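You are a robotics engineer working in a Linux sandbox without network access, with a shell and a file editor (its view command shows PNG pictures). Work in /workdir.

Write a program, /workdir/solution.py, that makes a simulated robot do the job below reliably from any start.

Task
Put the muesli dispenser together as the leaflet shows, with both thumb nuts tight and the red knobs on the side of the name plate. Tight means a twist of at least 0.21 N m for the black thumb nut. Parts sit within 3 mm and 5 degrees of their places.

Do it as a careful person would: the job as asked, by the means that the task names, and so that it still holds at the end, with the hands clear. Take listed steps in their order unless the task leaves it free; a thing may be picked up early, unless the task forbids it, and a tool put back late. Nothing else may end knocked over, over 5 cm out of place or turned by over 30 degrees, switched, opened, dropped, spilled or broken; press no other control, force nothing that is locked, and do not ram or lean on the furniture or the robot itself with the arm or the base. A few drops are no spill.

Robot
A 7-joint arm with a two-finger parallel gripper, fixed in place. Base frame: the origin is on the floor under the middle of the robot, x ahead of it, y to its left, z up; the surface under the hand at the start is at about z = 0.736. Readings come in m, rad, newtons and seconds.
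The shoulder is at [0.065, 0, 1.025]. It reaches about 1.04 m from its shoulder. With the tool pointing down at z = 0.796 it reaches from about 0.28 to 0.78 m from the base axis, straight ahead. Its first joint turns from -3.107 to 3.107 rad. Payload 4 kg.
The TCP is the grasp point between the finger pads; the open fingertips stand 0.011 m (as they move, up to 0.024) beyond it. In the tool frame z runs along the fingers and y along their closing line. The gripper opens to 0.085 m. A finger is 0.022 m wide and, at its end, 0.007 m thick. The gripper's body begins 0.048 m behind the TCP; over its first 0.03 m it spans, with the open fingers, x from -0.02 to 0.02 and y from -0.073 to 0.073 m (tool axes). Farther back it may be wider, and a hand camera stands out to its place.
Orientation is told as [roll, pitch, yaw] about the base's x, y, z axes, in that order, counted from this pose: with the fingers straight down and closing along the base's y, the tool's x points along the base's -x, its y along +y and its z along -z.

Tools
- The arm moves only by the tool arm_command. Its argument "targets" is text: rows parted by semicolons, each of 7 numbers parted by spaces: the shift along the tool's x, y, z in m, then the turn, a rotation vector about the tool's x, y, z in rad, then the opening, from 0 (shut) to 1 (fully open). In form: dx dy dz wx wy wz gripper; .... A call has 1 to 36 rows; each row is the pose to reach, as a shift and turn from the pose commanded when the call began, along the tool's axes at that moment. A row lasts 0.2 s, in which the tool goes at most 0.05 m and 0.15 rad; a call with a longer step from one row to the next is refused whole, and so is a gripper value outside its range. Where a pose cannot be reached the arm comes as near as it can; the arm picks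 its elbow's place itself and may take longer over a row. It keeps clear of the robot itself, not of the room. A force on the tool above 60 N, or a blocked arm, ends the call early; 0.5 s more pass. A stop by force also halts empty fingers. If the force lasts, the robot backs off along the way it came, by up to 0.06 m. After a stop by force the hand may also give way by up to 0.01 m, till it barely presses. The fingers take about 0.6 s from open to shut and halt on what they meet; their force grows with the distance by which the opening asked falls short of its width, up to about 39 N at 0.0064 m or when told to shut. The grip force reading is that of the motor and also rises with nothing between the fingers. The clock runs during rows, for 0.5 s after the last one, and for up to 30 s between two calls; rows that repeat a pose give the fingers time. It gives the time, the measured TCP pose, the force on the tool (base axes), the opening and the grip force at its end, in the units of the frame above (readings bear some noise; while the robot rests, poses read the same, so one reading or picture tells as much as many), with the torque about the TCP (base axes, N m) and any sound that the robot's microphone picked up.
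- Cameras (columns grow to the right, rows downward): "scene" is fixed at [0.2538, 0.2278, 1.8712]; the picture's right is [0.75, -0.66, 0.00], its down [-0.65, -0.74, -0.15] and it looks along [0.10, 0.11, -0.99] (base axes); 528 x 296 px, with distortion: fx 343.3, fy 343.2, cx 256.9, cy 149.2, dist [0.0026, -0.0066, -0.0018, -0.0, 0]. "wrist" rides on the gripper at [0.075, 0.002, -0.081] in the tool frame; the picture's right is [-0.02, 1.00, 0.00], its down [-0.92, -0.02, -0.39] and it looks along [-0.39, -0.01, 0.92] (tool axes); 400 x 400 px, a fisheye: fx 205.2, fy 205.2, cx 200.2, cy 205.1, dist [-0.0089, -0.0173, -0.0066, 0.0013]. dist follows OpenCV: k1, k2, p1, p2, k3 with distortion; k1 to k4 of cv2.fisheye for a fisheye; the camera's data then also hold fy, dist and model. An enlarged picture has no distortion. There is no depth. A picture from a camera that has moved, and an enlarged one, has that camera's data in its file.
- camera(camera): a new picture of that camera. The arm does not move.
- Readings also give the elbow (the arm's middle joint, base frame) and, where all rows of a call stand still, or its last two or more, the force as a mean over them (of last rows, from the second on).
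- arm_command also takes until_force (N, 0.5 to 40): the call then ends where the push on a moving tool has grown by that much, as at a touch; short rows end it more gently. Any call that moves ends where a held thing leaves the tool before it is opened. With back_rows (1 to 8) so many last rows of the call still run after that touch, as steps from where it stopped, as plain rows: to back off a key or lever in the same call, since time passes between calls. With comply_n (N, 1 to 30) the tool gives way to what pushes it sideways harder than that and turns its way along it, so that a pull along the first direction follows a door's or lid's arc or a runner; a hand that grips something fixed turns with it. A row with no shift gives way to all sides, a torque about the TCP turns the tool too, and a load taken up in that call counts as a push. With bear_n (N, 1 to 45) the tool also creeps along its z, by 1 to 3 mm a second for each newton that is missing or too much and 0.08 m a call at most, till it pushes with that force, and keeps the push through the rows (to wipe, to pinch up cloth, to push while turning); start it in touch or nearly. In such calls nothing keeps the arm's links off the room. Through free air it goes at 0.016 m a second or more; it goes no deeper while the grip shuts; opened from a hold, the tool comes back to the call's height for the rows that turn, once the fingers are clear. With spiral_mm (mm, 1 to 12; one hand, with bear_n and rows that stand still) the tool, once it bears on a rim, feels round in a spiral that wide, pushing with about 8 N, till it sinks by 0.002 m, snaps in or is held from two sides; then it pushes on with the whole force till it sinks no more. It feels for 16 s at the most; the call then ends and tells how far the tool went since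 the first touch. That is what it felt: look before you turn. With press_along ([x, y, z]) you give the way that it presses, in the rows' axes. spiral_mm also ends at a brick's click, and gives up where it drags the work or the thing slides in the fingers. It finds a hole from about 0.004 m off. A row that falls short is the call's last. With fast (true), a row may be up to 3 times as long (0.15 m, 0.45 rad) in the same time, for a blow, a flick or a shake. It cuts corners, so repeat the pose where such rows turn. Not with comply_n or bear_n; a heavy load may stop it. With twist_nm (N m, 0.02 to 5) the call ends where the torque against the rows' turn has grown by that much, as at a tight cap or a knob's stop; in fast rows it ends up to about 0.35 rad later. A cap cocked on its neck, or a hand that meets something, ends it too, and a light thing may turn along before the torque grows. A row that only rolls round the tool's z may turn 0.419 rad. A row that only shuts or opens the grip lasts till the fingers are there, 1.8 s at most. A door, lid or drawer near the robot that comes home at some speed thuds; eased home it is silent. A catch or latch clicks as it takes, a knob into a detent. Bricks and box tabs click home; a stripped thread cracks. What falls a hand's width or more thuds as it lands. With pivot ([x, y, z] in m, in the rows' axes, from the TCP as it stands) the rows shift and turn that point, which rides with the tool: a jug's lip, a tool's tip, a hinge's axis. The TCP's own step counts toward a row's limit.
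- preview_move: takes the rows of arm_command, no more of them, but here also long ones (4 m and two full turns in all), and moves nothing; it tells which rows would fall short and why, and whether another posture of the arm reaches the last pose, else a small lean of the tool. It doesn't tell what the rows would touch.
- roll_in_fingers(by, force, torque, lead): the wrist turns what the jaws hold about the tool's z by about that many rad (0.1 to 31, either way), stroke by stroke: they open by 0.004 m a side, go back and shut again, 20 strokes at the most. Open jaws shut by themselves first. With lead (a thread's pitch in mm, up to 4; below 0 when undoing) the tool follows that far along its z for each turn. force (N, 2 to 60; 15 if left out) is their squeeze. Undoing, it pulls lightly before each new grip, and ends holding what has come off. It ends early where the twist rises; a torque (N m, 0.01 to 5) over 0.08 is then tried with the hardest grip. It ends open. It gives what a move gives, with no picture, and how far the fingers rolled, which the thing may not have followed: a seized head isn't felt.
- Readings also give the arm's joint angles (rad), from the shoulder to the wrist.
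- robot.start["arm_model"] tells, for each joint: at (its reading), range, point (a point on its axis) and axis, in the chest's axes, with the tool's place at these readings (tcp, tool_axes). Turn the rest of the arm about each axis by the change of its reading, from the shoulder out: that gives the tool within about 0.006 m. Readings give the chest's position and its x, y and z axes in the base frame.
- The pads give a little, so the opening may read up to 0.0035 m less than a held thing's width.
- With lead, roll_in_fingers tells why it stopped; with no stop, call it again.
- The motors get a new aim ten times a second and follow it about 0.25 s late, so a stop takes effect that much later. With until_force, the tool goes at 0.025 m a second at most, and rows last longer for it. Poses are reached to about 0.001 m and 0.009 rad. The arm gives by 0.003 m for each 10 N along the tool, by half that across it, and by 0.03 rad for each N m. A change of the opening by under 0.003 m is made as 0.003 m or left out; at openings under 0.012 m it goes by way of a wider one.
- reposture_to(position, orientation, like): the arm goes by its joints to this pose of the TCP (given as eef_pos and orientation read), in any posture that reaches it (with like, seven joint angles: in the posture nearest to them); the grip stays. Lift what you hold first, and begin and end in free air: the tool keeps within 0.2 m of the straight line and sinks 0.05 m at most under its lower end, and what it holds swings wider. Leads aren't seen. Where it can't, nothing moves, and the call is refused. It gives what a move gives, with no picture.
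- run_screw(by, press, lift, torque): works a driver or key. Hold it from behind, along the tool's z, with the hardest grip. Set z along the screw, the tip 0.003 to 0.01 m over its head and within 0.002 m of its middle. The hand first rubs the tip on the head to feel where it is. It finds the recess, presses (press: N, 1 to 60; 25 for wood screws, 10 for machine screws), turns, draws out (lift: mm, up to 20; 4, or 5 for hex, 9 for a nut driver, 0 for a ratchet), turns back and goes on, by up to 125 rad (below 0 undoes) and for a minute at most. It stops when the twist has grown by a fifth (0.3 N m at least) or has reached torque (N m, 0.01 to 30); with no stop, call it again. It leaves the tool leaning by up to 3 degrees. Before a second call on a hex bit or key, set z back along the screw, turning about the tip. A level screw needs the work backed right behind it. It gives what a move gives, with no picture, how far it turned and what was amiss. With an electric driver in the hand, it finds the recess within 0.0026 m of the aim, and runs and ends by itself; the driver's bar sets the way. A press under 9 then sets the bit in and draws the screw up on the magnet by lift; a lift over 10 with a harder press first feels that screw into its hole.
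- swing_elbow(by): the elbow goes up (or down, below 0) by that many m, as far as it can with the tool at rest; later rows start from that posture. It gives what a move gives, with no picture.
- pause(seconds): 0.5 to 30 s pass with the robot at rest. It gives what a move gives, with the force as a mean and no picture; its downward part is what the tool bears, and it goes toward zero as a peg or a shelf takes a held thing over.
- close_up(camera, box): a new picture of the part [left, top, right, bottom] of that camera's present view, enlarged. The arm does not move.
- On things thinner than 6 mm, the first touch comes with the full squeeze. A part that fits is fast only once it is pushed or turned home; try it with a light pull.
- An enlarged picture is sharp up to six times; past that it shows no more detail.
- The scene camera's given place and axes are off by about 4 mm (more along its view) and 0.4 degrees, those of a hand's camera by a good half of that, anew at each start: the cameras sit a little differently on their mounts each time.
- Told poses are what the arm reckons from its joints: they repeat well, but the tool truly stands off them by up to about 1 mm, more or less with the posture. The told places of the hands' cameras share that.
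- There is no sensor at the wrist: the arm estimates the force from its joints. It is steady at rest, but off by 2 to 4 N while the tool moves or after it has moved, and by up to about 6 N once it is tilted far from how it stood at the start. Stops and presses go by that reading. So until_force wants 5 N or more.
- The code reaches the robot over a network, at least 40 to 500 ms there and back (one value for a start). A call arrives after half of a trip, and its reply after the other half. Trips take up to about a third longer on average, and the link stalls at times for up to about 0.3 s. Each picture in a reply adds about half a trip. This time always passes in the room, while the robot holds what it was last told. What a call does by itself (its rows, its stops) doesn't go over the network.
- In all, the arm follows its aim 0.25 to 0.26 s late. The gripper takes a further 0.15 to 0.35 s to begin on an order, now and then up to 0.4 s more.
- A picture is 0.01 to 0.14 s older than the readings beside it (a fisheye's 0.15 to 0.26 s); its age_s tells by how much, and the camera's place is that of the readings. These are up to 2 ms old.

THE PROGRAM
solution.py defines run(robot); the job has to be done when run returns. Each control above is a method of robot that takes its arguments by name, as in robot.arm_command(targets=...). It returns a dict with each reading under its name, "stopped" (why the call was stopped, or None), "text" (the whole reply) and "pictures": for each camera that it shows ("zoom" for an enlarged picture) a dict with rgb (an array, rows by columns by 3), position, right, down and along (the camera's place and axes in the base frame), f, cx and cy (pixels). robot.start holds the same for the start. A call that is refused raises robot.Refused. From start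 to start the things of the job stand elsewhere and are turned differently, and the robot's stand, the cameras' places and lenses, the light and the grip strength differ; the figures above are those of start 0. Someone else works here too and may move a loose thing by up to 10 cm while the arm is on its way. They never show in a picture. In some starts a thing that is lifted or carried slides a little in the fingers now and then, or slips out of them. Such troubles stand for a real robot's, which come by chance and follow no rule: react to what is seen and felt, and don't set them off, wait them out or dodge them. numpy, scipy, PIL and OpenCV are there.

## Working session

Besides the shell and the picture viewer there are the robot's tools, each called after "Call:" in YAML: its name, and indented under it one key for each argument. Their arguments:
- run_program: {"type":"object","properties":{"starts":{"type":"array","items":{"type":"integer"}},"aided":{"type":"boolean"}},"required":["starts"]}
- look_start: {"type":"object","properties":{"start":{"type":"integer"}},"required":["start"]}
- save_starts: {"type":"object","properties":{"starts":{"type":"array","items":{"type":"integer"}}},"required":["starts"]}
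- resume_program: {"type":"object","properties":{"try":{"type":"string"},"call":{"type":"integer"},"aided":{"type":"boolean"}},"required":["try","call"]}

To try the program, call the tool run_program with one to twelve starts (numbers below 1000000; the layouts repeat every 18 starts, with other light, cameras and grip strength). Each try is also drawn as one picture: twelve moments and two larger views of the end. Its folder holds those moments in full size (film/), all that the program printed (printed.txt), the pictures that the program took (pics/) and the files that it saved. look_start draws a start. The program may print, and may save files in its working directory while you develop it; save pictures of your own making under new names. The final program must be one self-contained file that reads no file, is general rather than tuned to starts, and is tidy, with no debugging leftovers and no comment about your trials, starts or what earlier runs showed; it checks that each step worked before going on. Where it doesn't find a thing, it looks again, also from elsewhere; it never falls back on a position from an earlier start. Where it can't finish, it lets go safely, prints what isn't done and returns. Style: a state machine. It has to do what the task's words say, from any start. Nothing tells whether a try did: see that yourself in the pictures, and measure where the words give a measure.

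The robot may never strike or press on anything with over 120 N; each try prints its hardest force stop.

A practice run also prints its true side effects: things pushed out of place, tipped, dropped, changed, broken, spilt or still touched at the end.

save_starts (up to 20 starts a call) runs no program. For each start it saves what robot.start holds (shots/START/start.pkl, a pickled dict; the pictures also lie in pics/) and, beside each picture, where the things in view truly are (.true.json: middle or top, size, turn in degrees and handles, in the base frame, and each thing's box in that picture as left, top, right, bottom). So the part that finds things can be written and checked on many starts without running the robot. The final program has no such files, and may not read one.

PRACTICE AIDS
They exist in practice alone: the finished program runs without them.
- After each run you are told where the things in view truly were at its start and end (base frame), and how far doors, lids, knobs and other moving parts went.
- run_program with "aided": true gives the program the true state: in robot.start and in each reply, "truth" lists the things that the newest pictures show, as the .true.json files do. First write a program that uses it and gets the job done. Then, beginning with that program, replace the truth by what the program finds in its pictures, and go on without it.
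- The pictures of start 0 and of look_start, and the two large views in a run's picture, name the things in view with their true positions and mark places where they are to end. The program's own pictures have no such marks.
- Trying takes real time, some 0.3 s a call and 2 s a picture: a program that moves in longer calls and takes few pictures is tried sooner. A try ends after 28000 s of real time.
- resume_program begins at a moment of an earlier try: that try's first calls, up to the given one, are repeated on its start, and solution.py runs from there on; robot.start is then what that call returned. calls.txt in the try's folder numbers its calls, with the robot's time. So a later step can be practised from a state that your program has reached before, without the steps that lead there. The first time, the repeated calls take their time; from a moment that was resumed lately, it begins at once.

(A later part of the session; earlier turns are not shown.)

Call:
run_program:
  starts: [286,287,288,289,290,291,292,293,294,295,296,301]

```text
start 286: the program ran to its end; ended at 1333 s after 643 calls; force stops 0; side effects: none; picture: runs/032_start286/film.png
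truly, at the start (base frame, m): muesli dispenser base middle [0.375, 0.383, 0.801], turned -43.0 degrees; crumb pan middle [0.067, 0.449, 0.741], turned 155.0 degrees; wire grate middle [0.569, 0.036, 0.747], turned -40.0 degrees; dispenser deck middle [0.28, 0.273, 0.737], turned -39.0 degrees; portion chute middle [-0.055, 0.564, 0.774], turned 28.0 degrees; paddle wheel middle [0.315, 0.666, 0.75], turned 87.0 degrees; muesli hopper middle [0.196, 0.737, 0.795], turned 19.0 degrees; muesli hopper lid middle [0.235, 0.546, 0.749], turned -28.0 degrees; portion chute middle [0.5, 0.502, 0.774], turned -137.0 degrees; paddle wheel middle [0.845, 0.191, 0.75], turned 49.0 degrees; muesli hopper middle [0.721, 0.088, 0.795], turned -144.0 degrees; muesli hopper lid middle [0.557, 0.197, 0.749], turned -57.0 degrees; black thumb nut middle [0.138, 0.627, 0.74], turned 52.0 degrees; black thumb nut middle [0.434, 0.108, 0.74], turned -85.0 degrees
truly, at the end (base frame, m): muesli dispenser base middle [0.374, 0.382, 0.801], turned -43.0 degrees; crumb pan middle [0.374, 0.382, 0.754], turned 137.0 degrees; wire grate middle [0.374, 0.383, 0.764], turned -43.0 degrees; dispenser deck middle [0.375, 0.382, 0.857], turned -43.0 degrees; portion chute middle [0.335, 0.419, 0.877], turned -42.0 degrees; paddle wheel middle [0.326, 0.409, 0.886], turned -43.0 degrees; muesli hopper middle [0.413, 0.345, 0.972], turned 6.0 degrees; muesli hopper lid middle [0.336, 0.419, 1.044], turned -38.0 degrees; portion chute middle [0.414, 0.346, 0.877], turned 137.0 degrees; paddle wheel middle [0.406, 0.337, 0.886], turned -43.0 degrees; muesli hopper middle [0.336, 0.419, 0.972], turned -112.0 degrees; muesli hopper lid middle [0.414, 0.346, 1.044], turned -24.0 degrees; black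 thumb nut middle [0.282, 0.467, 0.869], turned 116.0 degrees; black thumb nut middle [0.466, 0.298, 0.869], turned 24.0 degrees
The dispenser is put together.

start 287: the program ran to its end; ended at 1381 s after 676 calls; force stops 0; side effects: none; picture: runs/032_start287/film.png
truly, at the start (base frame, m): muesli dispenser base middle [0.496, 0.062, 0.818], turned -79.0 degrees; crumb pan middle [0.271, 0.315, 0.756], turned -79.0 degrees; wire grate middle [0.394, -0.295, 0.763], turned 99.0 degrees; dispenser deck middle [0.355, -0.009, 0.752], turned -92.0 degrees; portion chute middle [0.605, 0.225, 0.791], turned -11.0 degrees; paddle wheel middle [0.387, 0.477, 0.765], turned 66.0 degrees; muesli hopper middle [0.574, 0.474, 0.812], turned -90.0 degrees; muesli hopper lid middle [0.406, 0.317, 0.765], turned -85.0 degrees; portion chute middle [0.668, -0.095, 0.791], turned 76.0 degrees; paddle wheel middle [0.574, -0.318, 0.765], turned 35.0 degrees; muesli hopper middle [0.68, -0.195, 0.812], turned 24.0 degrees; muesli hopper lid middle [0.526, -0.162, 0.765], turned 178.0 degrees; black thumb nut middle [0.305, 0.499, 0.755], turned 73.0 degrees; black thumb nut middle [0.617, -0.389, 0.755], turned -119.0 degrees; muesli dispenser leaflet middle [0.805, 0.123, 0.891], turned -81.0 degrees
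truly, at the end (base frame, m): muesli dispenser base middle [0.496, 0.062, 0.818], turned -79.0 degrees; crumb pan middle [0.497, 0.061, 0.77], turned 101.0 degrees; wire grate middle [0.495, 0.063, 0.78], turned 101.0 degrees; dispenser deck middle [0.496, 0.063, 0.876], turned -79.0 degrees; portion chute middle [0.484, 0.116, 0.897], turned -79.0 degrees; paddle wheel middle [0.472, 0.115, 0.906], turned -79.0 degrees; muesli hopper middle [0.506, 0.007, 0.995], turned -77.0 degrees; muesli hopper lid middle [0.485, 0.116, 1.069], turned -117.0 degrees; portion chute middle [0.507, 0.008, 0.897], turned -79.0 degrees; paddle wheel middle [0.493, 0.006, 0.906], turned -79.0 degrees; muesli hopper middle [0.484, 0.117, 0.995], turned 64.0 degrees; muesli hopper lid middle [0.506, 0.007, 1.069], turned -154.0 degrees; black thumb nut middle [0.521, -0.064, 0.889], turned -32.0 degrees; black thumb nut middle [0.47, 0.188, 0.889], turned -123.0 degrees
The dispenser is put together.

start 288: the program ran to its end; ended at 1455 s after 669 calls; force stops 0; side effects: none; picture: runs/032_start288/film.png
truly, at the start (base frame, m): muesli dispenser base middle [0.434, 0.416, 0.81], turned -33.0 degrees; crumb pan middle [0.097, 0.465, 0.745], turned -49.0 degrees; wire grate middle [0.521, 0.098, 0.752], turned -58.0 degrees; dispenser deck middle [0.334, 0.282, 0.741], turned 160.0 degrees; portion chute middle [0.324, 0.624, 0.781], turned -127.0 degrees; paddle wheel middle [0.055, 0.697, 0.754], turned -166.0 degrees; muesli hopper middle [0.216, 0.684, 0.804], turned -48.0 degrees; muesli hopper lid middle [0.201, 0.55, 0.754], turned -2.0 degrees; portion chute middle [0.683, 0.059, 0.781], turned -175.0 degrees; paddle wheel middle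 [0.56, 0.211, 0.754], turned -144.0 degrees; muesli hopper middle [0.8, 0.356, 0.804], turned 71.0 degrees; muesli hopper lid middle [0.727, 0.189, 0.754], turned 24.0 degrees; black thumb nut middle [0.154, 0.764, 0.744], turned 10.0 degrees; black thumb nut middle [0.446, 0.047, 0.744], turned -69.0 degrees
truly, at the end (base frame, m): muesli dispenser base middle [0.433, 0.415, 0.81], turned -33.0 degrees; crumb pan middle [0.433, 0.416, 0.759], turned 147.0 degrees; wire grate middle [0.433, 0.415, 0.77], turned -33.0 degrees; dispenser deck middle [0.433, 0.415, 0.87], turned 146.0 degrees; portion chute middle [0.385, 0.447, 0.892], turned 147.0 degrees; paddle wheel middle [0.474, 0.372, 0.901], turned -34.0 degrees; muesli hopper middle [0.384, 0.448, 0.994], turned -112.0 degrees; muesli hopper lid middle [0.385, 0.447, 1.072], turned -29.0 degrees; portion chute middle [0.482, 0.383, 0.892], turned 146.0 degrees; paddle wheel middle [0.377, 0.436, 0.901], turned -33.0 degrees; muesli hopper middle [0.482, 0.383, 0.994], turned 0.0 degrees; muesli hopper lid middle [0.481, 0.383, 1.072], turned 53.0 degrees; black thumb nut middle [0.546, 0.341, 0.883], turned -91.0 degrees; black thumb nut middle [0.321, 0.489, 0.883], turned -170.0 degrees
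approach: the wheel is not where it was
set_down: stopped in row 15: the held thing left the tool; the commanded pose is now the measured one
The dispenser is put together.

start 289: the program ran to its end; ended at 1594 s after 715 calls; force stops 0; side effects: none; picture: runs/032_start289/film.png
truly, at the start (base frame, m): muesli dispenser base middle [0.602, 0.315, 0.819], turned 31.0 degrees; crumb pan middle [0.231, 0.412, 0.756], turned -56.0 degrees; wire grate middle [0.694, -0.062, 0.762], turned -51.0 degrees; dispenser deck middle [0.411, 0.195, 0.752], turned -49.0 degrees; portion chute middle [0.421, 0.425, 0.791], turned -147.0 degrees; paddle wheel middle [0.076, 0.602, 0.765], turned -68.0 degrees; muesli hopper middle [0.471, 0.543, 0.813], turned -89.0 degrees; muesli hopper lid middle [0.322, 0.548, 0.764], turned -147.0 degrees; portion chute middle [0.806, 0.276, 0.791], turned -70.0 degrees; paddle wheel middle [0.772, 0.079, 0.765], turned -51.0 degrees; muesli hopper middle [0.877, 0.143, 0.813], turned 96.0 degrees; muesli hopper lid middle [0.674, 0.177, 0.764], turned -36.0 degrees; black thumb nut middle [0.185, 0.645, 0.755], turned 96.0 degrees; black thumb nut middle [0.577, 0.061, 0.755], turned 110.0 degrees
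truly, at the end (base frame, m): muesli dispenser base middle [0.602, 0.315, 0.819], turned 31.0 degrees; crumb pan middle [0.602, 0.315, 0.769], turned -149.0 degrees; wire grate middle [0.602, 0.314, 0.78], turned -148.0 degrees; dispenser deck middle [0.602, 0.315, 0.879], turned 31.0 degrees; portion chute middle [0.553, 0.286, 0.901], turned 31.0 degrees; paddle wheel middle [0.657, 0.332, 0.909], turned 31.0 degrees; muesli hopper middle [0.553, 0.286, 1.001], turned -133.0 degrees; muesli hopper lid middle [0.651, 0.344, 1.077], turned -148.0 degrees; portion chute middle [0.65, 0.344, 0.901], turned -149.0 degrees; paddle wheel middle [0.559, 0.274, 0.91], turned 31.0 degrees; muesli hopper middle [0.649, 0.345, 1.001], turned 77.0 degrees; muesli hopper lid middle [0.554, 0.286, 1.077], turned -19.0 degrees; black thumb nut middle [0.715, 0.383, 0.892], turned 3.0 degrees; black thumb nut middle [0.488, 0.247, 0.892], turned 96.0 degrees
grasp: the fingers missed
lift: stopped in row 6: the held thing left the tool; the commanded pose is now the measured one
The dispenser is put together.

start 290: the program ran to its end; ended at 1371 s after 672 calls; force stops 0; side effects: none; picture: runs/032_start290/film.png
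truly, at the start (base frame, m): muesli dispenser base middle [0.57, 0.037, 0.813], turned -103.0 degrees; crumb pan middle [0.45, 0.321, 0.751], turned -105.0 degrees; wire grate middle [0.371, -0.254, 0.758], turned -86.0 degrees; dispenser deck middle [0.418, 0.037, 0.747], turned -95.0 degrees; portion chute middle [0.716, 0.033, 0.785], turned 5.0 degrees; paddle wheel middle [0.574, 0.387, 0.76], turned 5.0 degrees; muesli hopper middle [0.716, 0.23, 0.808], turned 161.0 degrees; muesli hopper lid middle [0.589, 0.253, 0.76], turned -108.0 degrees; portion chute middle [0.709, -0.137, 0.785], turned -140.0 degrees; paddle wheel middle [0.597, -0.507, 0.76], turned 113.0 degrees; muesli hopper middle [0.641, -0.252, 0.808], turned -115.0 degrees; muesli hopper lid middle [0.484, -0.258, 0.76], turned 11.0 degrees; black thumb nut middle [0.713, 0.399, 0.75], turned 121.0 degrees; black thumb nut middle [0.529, -0.377, 0.75], turned 56.0 degrees
truly, at the end (base frame, m): muesli dispenser base middle [0.569, 0.037, 0.813], turned -103.0 degrees; crumb pan middle [0.569, 0.037, 0.764], turned -103.0 degrees; wire grate middle [0.569, 0.037, 0.775], turned 77.0 degrees; dispenser deck middle [0.569, 0.037, 0.872], turned -103.0 degrees; portion chute middle [0.556, -0.017, 0.893], turned 77.0 degrees; paddle wheel middle [0.569, 0.095, 0.902], turned -103.0 degrees; muesli hopper middle [0.557, -0.017, 0.991], turned 164.0 degrees; muesli hopper lid middle [0.557, -0.018, 1.066], turned -147.0 degrees; portion chute middle [0.582, 0.091, 0.893], turned -103.0 degrees; paddle wheel middle [0.543, -0.015, 0.902], turned -103.0 degrees; muesli hopper middle [0.582, 0.091, 0.991], turned -84.0 degrees; muesli hopper lid middle [0.581, 0.091, 1.066], turned 46.0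 degrees; black thumb nut middle [0.54, -0.089, 0.884], turned 18.0 degrees; black thumb nut middle [0.599, 0.164, 0.884], turned 14.0 degrees
grasp: the fingers missed
lift: stopped in row 6: the held thing left the tool; the commanded pose is now the measured one
The dispenser is put together.

start 291: the program ran to its end; ended at 1278 s after 580 calls; force stops 0; side effects: none; picture: runs/032_start291/film.png
truly, at the start (base frame, m): muesli dispenser base middle [0.636, 0.242, 0.819], turned -86.0 degrees; crumb pan middle [0.286, 0.353, 0.757], turned -66.0 degrees; wire grate middle [0.568, -0.138, 0.764], turned -57.0 degrees; dispenser deck middle [0.465, 0.116, 0.754], turned -78.0 degrees; portion chute middle [0.249, 0.616, 0.791], turned -79.0 degrees; paddle wheel middle [0.527, 0.494, 0.766], turned 39.0 degrees; muesli hopper middle [0.434, 0.697, 0.813], turned 120.0 degrees; muesli hopper lid middle [0.425, 0.428, 0.766], turned -61.0 degrees; portion chute middle [0.688, -0.244, 0.791], turned 43.0 degrees; paddle wheel middle [0.731, -0.145, 0.766], turned -33.0 degrees; muesli hopper middle [0.815, 0.105, 0.813], turned -50.0 degrees; muesli hopper lid middle [0.919, -0.181, 0.766], turned 179.0 degrees; black thumb nut middle [0.443, 0.569, 0.756], turned 117.0 degrees; black thumb nut middle [0.669, 0.01, 0.756], turned 68.0 degrees
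truly, at the end (base frame, m): muesli dispenser base middle [0.636, 0.242, 0.819], turned -86.0 degrees; crumb pan middle [0.636, 0.242, 0.771], turned -86.0 degrees; wire grate middle [0.636, 0.243, 0.781], turned -86.0 degrees; dispenser deck middle [0.636, 0.242, 0.877], turned -86.0 degrees; portion chute middle [0.64, 0.187, 0.898], turned -86.0 degrees; paddle wheel middle [0.627, 0.187, 0.906], turned -86.0 degrees; muesli hopper middle [0.64, 0.188, 0.994], turned 111.0 degrees; muesli hopper lid middle [0.632, 0.298, 1.068], turned -83.0 degrees; portion chute middle [0.632, 0.297, 0.898], turned 94.0 degrees; paddle wheel middle [0.618, 0.296, 0.906], turned -86.0 degrees; muesli hopper middle [0.632, 0.297, 0.994], turned -35.0 degrees; muesli hopper lid middle [0.64, 0.188, 1.068], turned -149.0 degrees; black thumb nut middle [0.646, 0.115, 0.889], turned -53.0 degrees; black thumb nut middle [0.626, 0.37, 0.889], turned -26.0 degrees
The dispenser is put together.

start 292: the program ran to its end; ended at 1345 s after 639 calls; force stops 0; side effects: none; picture: runs/032_start292/film.png
truly, at the start (base frame, m): muesli dispenser base middle [0.46, -0.241, 0.816], turned -97.0 degrees; crumb pan middle [0.354, 0.087, 0.754], turned -109.0 degrees; wire grate middle [0.261, -0.562, 0.761], turned -99.0 degrees; dispenser deck middle [0.307, -0.195, 0.751], turned 78.0 degrees; portion chute middle [0.607, -0.19, 0.788], turned -176.0 degrees; paddle wheel middle [0.509, 0.279, 0.763], turned -169.0 degrees; muesli hopper middle [0.667, 0.062, 0.81], turned -14.0 degrees; muesli hopper lid middle [0.498, 0.029, 0.763], turned 71.0 degrees; portion chute middle [0.595, -0.347, 0.788], turned 138.0 degrees; paddle wheel middle [0.397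, -0.606, 0.763], turned -97.0 degrees; muesli hopper middle [0.456, -0.722, 0.81], turned 61.0 degrees; muesli hopper lid middle [0.425, -0.472, 0.763], turned -105.0 degrees; black thumb nut middle [0.613, -0.064, 0.753], turned -6.0 degrees; black thumb nut middle [0.554, -0.518, 0.753], turned -136.0 degrees
truly, at the end (base frame, m): muesli dispenser base middle [0.459, -0.241, 0.816], turned -97.0 degrees; crumb pan middle [0.459, -0.241, 0.768], turned 84.0 degrees; wire grate middle [0.459, -0.241, 0.778], turned -96.0 degrees; dispenser deck middle [0.459, -0.242, 0.874], turned 83.0 degrees; portion chute middle [0.465, -0.187, 0.895], turned -96.0 degrees; paddle wheel middle [0.441, -0.295, 0.903], turned -97.0 degrees; muesli hopper middle [0.466, -0.188, 0.991], turned -19.0 degrees; muesli hopper lid middle [0.466, -0.187, 1.065], turned 42.0 degrees; portion chute middle [0.453, -0.297, 0.895], turned 83.0 degrees; paddle wheel middle [0.452, -0.186, 0.903], turned -96.0 degrees; muesli hopper middle [0.454, -0.296, 0.991], turned 7.0 degrees; muesli hopper lid middle [0.454, -0.297, 1.065], turned -95.0 degrees; black thumb nut middle [0.473, -0.114, 0.886], turned -71.0 degrees; black thumb nut middle [0.444, -0.368, 0.886], turned -162.0 degrees
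The dispenser is put together.

start 293: the program ran to its end; ended at 1494 s after 705 calls; force stops 0; side effects: none; picture: runs/032_start293/film.png
truly, at the start (base frame, m): muesli dispenser base middle [0.512, 0.026, 0.809], turned -86.0 degrees; crumb pan middle [0.276, 0.331, 0.747], turned 105.0 degrees; wire grate middle [0.412, -0.406, 0.754], turned 95.0 degrees; dispenser deck middle [0.359, -0.002, 0.743], turned -79.0 degrees; portion chute middle [0.544, 0.361, 0.781], turned 154.0 degrees; paddle wheel middle [0.4, 0.402, 0.756], turned 168.0 degrees; muesli hopper middle [0.678, 0.42, 0.803], turned -132.0 degrees; muesli hopper lid middle [0.43, 0.265, 0.756], turned -78.0 degrees; portion chute middle [0.658, -0.053, 0.781], turned -176.0 degrees; paddle wheel middle [0.518, -0.382, 0.756], turned 0.0 degrees; muesli hopper middle [0.655, -0.364, 0.803], turned 16.0 degrees; muesli hopper lid middle [0.586, -0.227, 0.756], turned -71.0 degrees; black thumb nut middle [0.6, 0.182, 0.746], turned 9.0 degrees; black thumb nut middle [0.723, -0.223, 0.746], turned -176.0 degrees; muesli dispenser leaflet middle [0.814, 0.078, 0.882], turned -79.0 degrees
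truly, at the end (base frame, m): muesli dispenser base middle [0.511, 0.026, 0.809], turned -86.0 degrees; crumb pan middle [0.512, 0.027, 0.76], turned -86.0 degrees; wire grate middle [0.51, 0.026, 0.771], turned 94.0 degrees; dispenser deck middle [0.512, 0.027, 0.867], turned -86.0 degrees; portion chute middle [0.508, 0.082, 0.888], turned 94.0 degrees; paddle wheel middle [0.502, -0.029, 0.896], turned -86.0 degrees; muesli hopper middle [0.515, -0.029, 0.984], turned -126.0 degrees; muesli hopper lid middle [0.515, -0.03, 1.059], turned -102.0 degrees; portion chute middle [0.515, -0.028, 0.888], turned -86.0 degrees; paddle wheel middle [0.495, 0.082, 0.896], turned -86.0 degrees; muesli hopper middle [0.508, 0.082, 0.984], turned 4.0 degrees; muesli hopper lid middle [0.508, 0.082, 1.059], turned -50.0 degrees; black thumb nut middle [0.503, 0.154, 0.879], turned -159.0 degrees; black thumb nut middle [0.52, -0.102, 0.879], turned -45.0 degrees
The dispenser is put together.

start 294: the program ran to its end; ended at 1400 s after 704 calls; force stops 0; side effects: none; picture: runs/032_start294/film.png
truly, at the start (base frame, m): muesli dispenser base middle [0.487, 0.25, 0.819], turned -62.0 degrees; crumb pan middle [0.145, 0.415, 0.757], turned -56.0 degrees; wire grate middle [0.634, -0.143, 0.763], turned -45.0 degrees; dispenser deck middle [0.358, 0.12, 0.753], turned -45.0 degrees; portion chute middle [0.585, 0.377, 0.791], turned 67.0 degrees; paddle wheel middle [0.544, 0.457, 0.766], turned 122.0 degrees; muesli hopper middle [0.393, 0.573, 0.813], turned -56.0 degrees; muesli hopper lid middle [0.316, 0.457, 0.765], turned -50.0 degrees; portion chute middle [0.824, -0.172, 0.791], turned -125.0 degrees; paddle wheel middle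 [0.728, 0.22, 0.766], turned -107.0 degrees; muesli hopper middle [0.873, -0.012, 0.813], turned -122.0 degrees; muesli hopper lid middle [0.601, 0.044, 0.765], turned -44.0 degrees; black thumb nut middle [0.184, 0.526, 0.756], turned 148.0 degrees; black thumb nut middle [0.505, -0.064, 0.756], turned 170.0 degrees
truly, at the end (base frame, m): muesli dispenser base middle [0.486, 0.249, 0.819], turned -62.0 degrees; crumb pan middle [0.487, 0.249, 0.77], turned -62.0 degrees; wire grate middle [0.487, 0.25, 0.781], turned -62.0 degrees; dispenser deck middle [0.486, 0.25, 0.876], turned -62.0 degrees; portion chute middle [0.46, 0.298, 0.897], turned 118.0 degrees; paddle wheel middle [0.501, 0.195, 0.906], turned -62.0 degrees; muesli hopper middle [0.461, 0.298, 0.994], turned -57.0 degrees; muesli hopper lid middle [0.461, 0.299, 1.068], turned -64.0 degrees; portion chute middle [0.512, 0.201, 0.897], turned -62.0 degrees; paddle wheel middle [0.448, 0.293, 0.906], turned -62.0 degrees; muesli hopper middle [0.512, 0.2, 0.994], turned -96.0 degrees; muesli hopper lid middle [0.512, 0.201, 1.068], turned -19.0 degrees; black thumb nut middle [0.546, 0.136, 0.889], turned 135.0 degrees; black thumb nut middle [0.426, 0.363, 0.889], turned -80.0 degrees
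bring: stopped in row 23: the held thing left the tool; the commanded pose is now the measured one
bring: stopped in row 13: the held thing left the tool; the commanded pose is now the measured one
The dispenser is put together.

start 295: the program ran to its end; ended at 1297 s after 687 calls; force stops 0; side effects: none; picture: runs/032_start295/film.png
truly, at the start (base frame, m): muesli dispenser base middle [0.475, -0.234, 0.801], turned 80.0 degrees; crumb pan middle [0.347, 0.096, 0.741], turned -100.0 degrees; wire grate middle [0.275, -0.458, 0.748], turned -89.0 degrees; dispenser deck middle [0.321, -0.196, 0.738], turned -100.0 degrees; portion chute middle [0.67, -0.033, 0.775], turned -22.0 degrees; paddle wheel middle [0.477, 0.206, 0.75], turned 75.0 degrees; muesli hopper middle [0.743, 0.065, 0.796], turned 45.0 degrees; muesli hopper lid middle [0.554, 0.06, 0.75], turned -102.0 degrees; portion chute middle [0.579, -0.47, 0.775], turned 179.0 degrees; paddle wheel middle [0.359, -0.649, 0.75], turned 3.0 degrees; muesli hopper middle [0.539, -0.636, 0.796], turned 131.0 degrees; muesli hopper lid middle [0.422, -0.482, 0.75], turned -102.0 degrees; black thumb nut middle [0.716, 0.178, 0.74], turned 178.0 degrees; black thumb nut middle [0.68, -0.526, 0.74], turned 173.0 degrees
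truly, at the end (base frame, m): muesli dispenser base middle [0.474, -0.233, 0.801], turned 79.0 degrees; crumb pan middle [0.475, -0.234, 0.754], turned 80.0 degrees; wire grate middle [0.474, -0.233, 0.764], turned -100.0 degrees; dispenser deck middle [0.475, -0.233, 0.858], turned -101.0 degrees; portion chute middle [0.484, -0.18, 0.878], turned -101.0 degrees; muesli hopper middle [0.464, -0.286, 0.972], turned 51.0 degrees; muesli hopper lid middle [0.464, -0.286, 1.044], turned -156.0 degrees; portion chute middle [0.465, -0.286, 0.878], turned -101.0 degrees; paddle wheel middle [0.497, -0.182, 0.886], turned 79.0 degrees; muesli hopper middle [0.485, -0.181, 0.972], turned 150.0 degrees; muesli hopper lid middle [0.484, -0.181, 1.044], turned -79.0 degrees; black thumb nut middle [0.451, -0.356, 0.87], turned -39.0 degrees; black thumb nut middle [0.497, -0.111, 0.87], turned 73.0 degrees
grasp: the fingers missed
lift: stopped in row 7: the held thing left the tool; the commanded pose is now the measured one
The dispenser is put together.

start 296: the program ran to its end; ended at 1289 s after 647 calls; force stops 0; side effects: none; picture: runs/032_start296/film.png
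truly, at the start (base frame, m): muesli dispenser base middle [0.522, 0.229, 0.809], turned -45.0 degrees; crumb pan middle [0.233, 0.308, 0.748], turned -43.0 degrees; wire grate middle [0.615, -0.05, 0.755], turned 102.0 degrees; dispenser deck middle [0.4, 0.105, 0.745], turned 138.0 degrees; portion chute middle [0.632, 0.35, 0.782], turned 100.0 degrees; paddle wheel middle [0.235, 0.483, 0.757], turned -49.0 degrees; muesli hopper middle [0.266, 0.626, 0.803], turned -128.0 degrees; muesli hopper lid middle [0.386, 0.457, 0.757], turned -39.0 degrees; portion chute middle [0.703, 0.226, 0.782], turned -73.0 degrees; paddle wheel middle [0.754, -0.196, 0.757], turned 85.0 degrees; muesli hopper middle [0.928, -0.05, 0.803], turned -33.0 degrees; muesli hopper lid middle [0.79, 0.09, 0.757], turned -63.0 degrees; black thumb nut middle [0.481, 0.625, 0.748], turned -139.0 degrees; black thumb nut middle [0.745, -0.02, 0.748], turned -90.0 degrees
truly, at the end (base frame, m): muesli dispenser base middle [0.522, 0.229, 0.809], turned -45.0 degrees; crumb pan middle [0.521, 0.229, 0.762], turned 135.0 degrees; wire grate middle [0.523, 0.23, 0.772], turned 135.0 degrees; dispenser deck middle [0.522, 0.229, 0.866], turned 135.0 degrees; portion chute middle [0.56, 0.191, 0.886], turned 135.0 degrees; paddle wheel middle [0.474, 0.257, 0.895], turned -45.0 degrees; muesli hopper middle [0.485, 0.267, 0.981], turned -145.0 degrees; muesli hopper lid middle [0.485, 0.267, 1.054], turned -65.0 degrees; portion chute middle [0.484, 0.267, 0.886], turned -45.0 degrees; paddle wheel middle [0.55, 0.181, 0.895], turned -45.0 degrees; muesli hopper middle [0.56, 0.192, 0.981], turned -81.0 degrees; muesli hopper lid middle [0.56, 0.191, 1.054], turned -63.0 degrees; black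 thumb nut middle [0.611, 0.14, 0.878], turned 170.0 degrees; black thumb nut middle [0.433, 0.318, 0.878], turned -72.0 degrees
The dispenser is put together.

start 301: the program ran to its end; ended at 3911 s after 1424 calls; force stops 0; side effects: md hopper1 on the floor; picture: runs/032_start301/film.png
truly, at the start (base frame, m): muesli dispenser base middle [0.453, -0.241, 0.817], turned -112.0 degrees; crumb pan middle [0.392, 0.118, 0.752], turned -113.0 degrees; wire grate middle [0.218, -0.482, 0.759], turned -108.0 degrees; dispenser deck middle [0.294, -0.186, 0.748], turned -110.0 degrees; portion chute middle [0.645, -0.165, 0.788], turned 43.0 degrees; paddle wheel middle [0.579, 0.187, 0.761], turned 51.0 degrees; muesli hopper middle [0.698, 0.171, 0.811], turned -22.0 degrees; muesli hopper lid middle [0.537, 0.02, 0.761], turned -115.0 degrees; portion chute middle [0.616, -0.258, 0.788], turned -140.0 degrees; paddle wheel middle [0.407, -0.65, 0.761], turned 179.0 degrees; muesli hopper middle [0.529, -0.607, 0.811], turned -137.0 degrees; muesli hopper lid middle [0.375, -0.456, 0.761], turned -123.0 degrees; black thumb nut middle [0.501, 0.261, 0.751], turned -103.0 degrees; black thumb nut middle [0.317, -0.7, 0.751], turned -129.0 degrees; muesli dispenser leaflet middle [0.769, -0.32, 0.884], turned -105.0 degrees
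truly, at the end (base frame, m): muesli dispenser base middle [0.452, -0.24, 0.817], turned -112.0 degrees; crumb pan middle [0.453, -0.242, 0.766], turned 68.0 degrees; wire grate middle [0.453, -0.24, 0.777], turned -112.0 degrees; dispenser deck middle [0.453, -0.241, 0.877], turned -112.0 degrees; portion chute middle [0.43, -0.294, 0.899], turned 68.0 degrees; paddle wheel middle [0.416, -0.288, 0.908], turned -112.0 degrees; muesli hopper middle [0.473, -0.189, 1.0], turned -29.0 degrees; muesli hopper lid middle [0.537, 0.02, 0.761], turned -115.0 degrees; portion chute middle [0.474, -0.188, 0.899], turned -112.0 degrees; paddle wheel middle [0.462, -0.182, 0.908], turned -112.0 degrees; muesli hopper lid middle [0.375, -0.456, 0.761], turned -123.0 degrees; black thumb nut middle [0.503, -0.116, 0.89], turned 11.0 degrees; black thumb nut middle [0.401, -0.365, 0.89], turned 52.0 degrees
check: the right hopper is not seen in its place
find_parts: not in sight: hopper
find_parts: not in sight: hopper
find_parts: not in sight: hopper
find_parts: not in sight: hopper
find_parts: not in sight: hopper
find_parts: not in sight: hopper
find_parts: not in sight: hopper
find_parts: not in sight: hopper
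find_parts: not in sight: hopper
find_parts: not in sight: hopper
approach: the hopper is not where it was
find_parts: not in sight: hopper
find_parts: not in sight: hopper
find_parts: not in sight: hopper
find_parts: not in sight: hopper
find_parts: not in sight: hopper
find_parts: not in sight: hopper
find_parts: not in sight: hopper
find_parts: not in sight: hopper
find_parts: not in sight: hopper
find_parts: not in sight: hopper
find_parts: not in sight: hopper
find_parts: not in sight: hopper
find_parts: not in sight: hopper
find_parts: not in sight: hopper
find_parts: not in sight: hopper
find_parts: not in sight: hopper
Not done: right hopper, left lid, right lid
```

View /workdir/runs/032_start301/film.png

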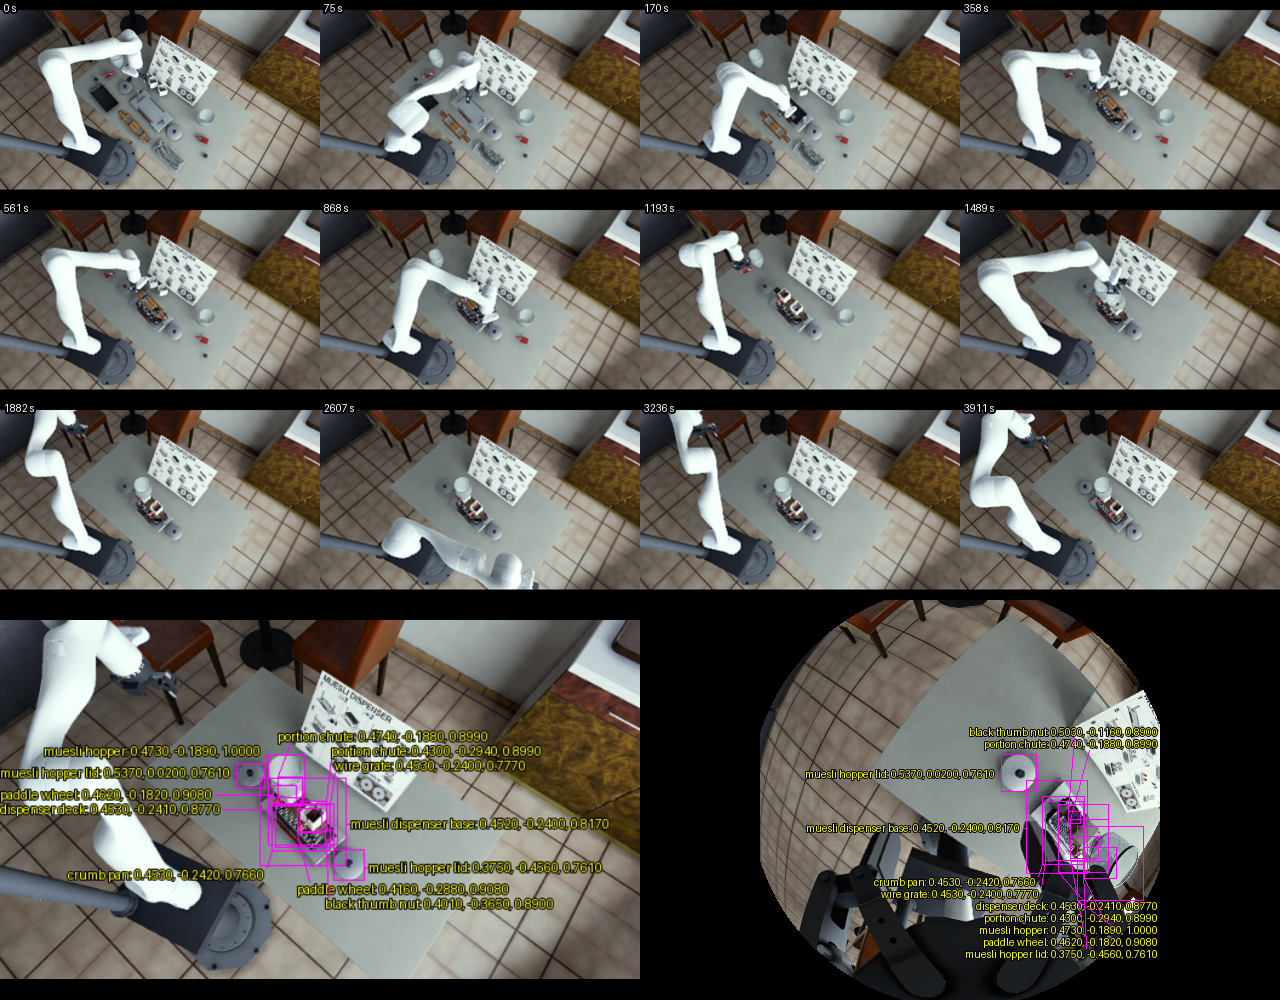

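```bash
cd /workdir && ls runs/032_start301 && ls runs/032_start301/pics | wc -l && cat dev/rawm.py | head -40 && grep -n "" runs/032_start301/calls.txt | sed -n 1,3p | cut -c1-200
```

```text
calls.txt
film
film.png
pics
printed.txt
solution.py
1452
from raw import *
run=sys.argv[1]; a,b=int(sys.argv[2]),int(sys.argv[3]); st=int(sys.argv[4]) if len(sys.argv)>4 else 1
N=sorted(int(os.path.basename(f)[:3]) for f in glob.glob('/workdir/runs/%s/pics/*zoom.json'%run)); N=[n for n in N if a<=n<=b]
ims=[]; last=None
for n in N:
    p=pic(run,n)
    if st>1 and last is not None and norm(np.array(p['position'])-last)<0.002: continue
    last=np.array(p['position']); im=cv2.resize(np.ascontiguousarray(p['rgb'][:,:,::-1]),(200,200))
    cv2.putText(im,'%d %s'%(n,(last*100).round().astype(int)),(2,12),0,0.42,(0,255,255),1); ims.append(im)
while len(ims)%8: ims.append(ims[0]*0)
cv2.imwrite('/workdir/tmp/m.png',np.vstack([np.hstack(ims[k:k+8]) for k in range(0,len(ims),8)])); print(len(ims))
1:1 1.2 s pause
2:2 1.6 s camera
3:3 2.1 s camera
```

```bash
cd /workdir && awk '{t=$2+0; if (t>1300 && t<1560) print}' runs/032_start301/calls.txt | cut -c1-110 | awk '{k=$4; if (k=="close_up" && p=="close_up") {next} p=k; print}' | head -120; ls runs/032_start301/pics | sed -n '1,4p;800,803p'; cat dev/raw.py | head -30
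```

```text
521 1303.4 s arm_command
522 1303.8 s close_up
525 1311.2 s arm_command
526 1311.6 s close_up
529 1320.6 s arm_command
530 1322.2 s arm_command
531 1322.7 s close_up
534 1331.2 s arm_command
535 1333.7 s arm_command
536 1334.1 s close_up
539 1343.2 s arm_command
540 1344.8 s arm_command
541 1345.1 s close_up
544 1349.4 s arm_command
545 1349.7 s close_up
548 1356.0 s arm_command
549 1357.9 s arm_command
550 1360.2 s arm_command
551 1360.6 s close_up
554 1378.7 s arm_command
555 1379.9 s arm_command
556 1380.3 s close_up
559 1401.2 s arm_command
560 1401.5 s close_up
563 1416.0 s arm_command
564 1416.4 s close_up
567 1437.2 s arm_command
568 1437.6 s close_up
571 1453.6 s arm_command
572 1453.9 s close_up
575 1469.7 s arm_command
576 1471.2 s arm_command
577 1471.5 s close_up
580 1489.0 s arm_command
581 1491.5 s arm_command
582 1491.9 s close_up
585 1499.3 s arm_command
586 1502.0 s arm_command
587 1503.2 s swing_elbow
588 1503.6 s close_up
589 1506.2 s arm_command
590 1506.5 s close_up
591 1509.1 s arm_command
592 1509.4 s close_up
593 1534.5 s arm_command
594 1534.8 s close_up
596 1538.4 s arm_command
597 1538.8 s close_up
599 1542.5 s arm_command
600 1542.8 s close_up
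602 1546.2 s arm_command
603 1546.6 s close_up
605 1550.3 s arm_command
606 1550.7 s close_up
608 1554.3 s arm_command
609 1554.6 s close_up
611 1558.3 s arm_command
612 1558.7 s close_up
000_scene.json
000_scene.png
000_wrist.json
000_wrist.png
337_zoom.png
338_zoom.json
338_zoom.png
348_zoom.json
from lib import *
import json,types
def pic(run,n):
    f=glob.glob('/workdir/runs/%s/pics/%03d_*.json'%(run,n))[0]; d=json.load(open(f)); d['rgb']=cv2.imread(f[:-4]+'png')[:,:,::-1]; return d
def rawjob(run,mount):
    j=Job.__new__(Job); j.room=Room(TABLE_ABOUT); j.steps=leaflet_steps(); j.built,j.drawn={"base": np.eye(4)},{"base": np.eye(4)}; j.grips={}
    j.errand=j.load=j.gripped=j.focus=j.anchor=None; j.surveyed=True; j.mirages=[]; j.attempts=j.balked=0
    j.arm=types.SimpleNamespace(lenses={'wrist':Lens('wrist',pic(run,2)),'scene':Lens('scene',pic(run,3))})
    N=sorted(int(os.path.basename(f)[:3]) for f in glob.glob('/workdir/runs/%s/pics/*zoom.json'%run))
    def view(n):
        p=pic(run,n); v=View(p,j.arm.lenses['wrist'],hand_at(told_pose(p)@inverse(mount),0.085)); v.call=n; return v
    j.N=N; j.view=view
    return j
if __name__=='__main__':
    R=Rec('027_start240'); print('good',R.rec[-1]['table'],R.rec[-1]['stand'][2],R.rec[-1]['error'][:3,3]*1e3,R.rec[-1]['ground'])
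    j=rawjob('026_start240',R.rec[-1]['mount']); print(j.N[:24])
    j.views=[j.view(n) for n in j.N[:16]]; j.find_base(); s=j.room.stand; print(s.position,s.size,yaw_of(s.pose)/DEG,j.arm.lenses['wrist'].ground)
    cal=[[j.view(n)] for n in j.N[16:21]]; C=[c[0] for c in cal]; j.travel=lambda p:0; j.lookout=lambda *a:0; j.views_of=lambda b:cal.pop(0)
    j.calibrate(); s=j.room.stand; print(s.position,s.size,yaw_of(s.pose)/DEG,j.arm.lenses['wrist'].error[:3,3]*1e3,[round(share_seen(s,[v],[]),2) for v in C])
    ch=j.charts()
    for kind in ("deck", "pan", "grate", "hopper", "lid", "chute", "wheel", "nut"):
        for f in j.find(kind,ch): print(kind,f.body.centre,'%.2f'%f.share)
    mont([overlay(v,j.room.bodies(),k=1) for v in C[:3]+j.views[-3:]],'/workdir/tmp/a.png')
```

```bash
cd /workdir/dev && python3 rawm.py 032_start301 540 592 1
```

```text
32
```

View /workdir/tmp/m.png

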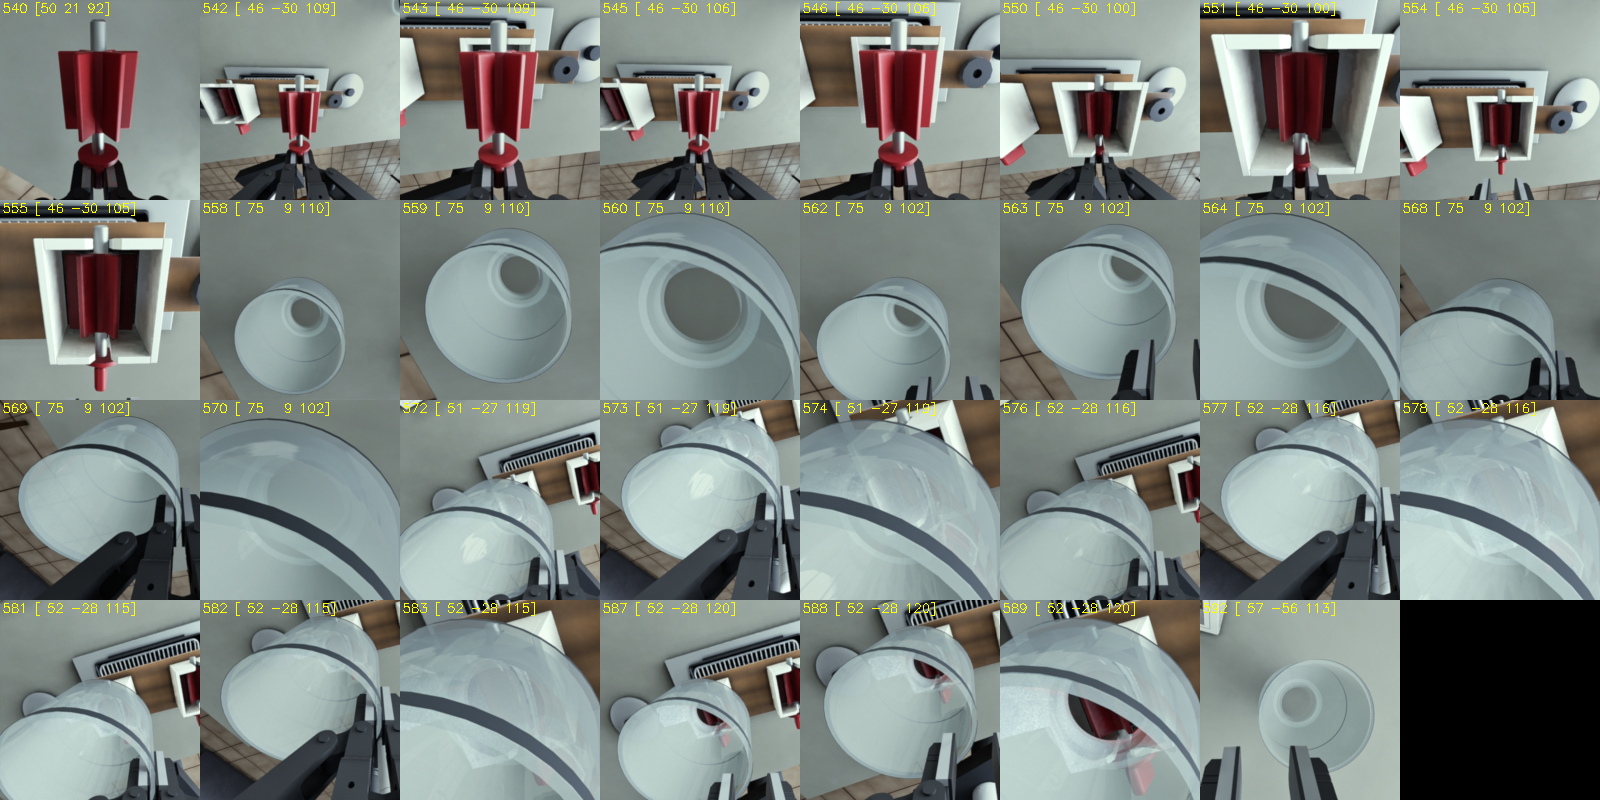

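```bash
cd /workdir/dev && python3 rawm.py 032_start301 592 650 1
```

```text
40
```

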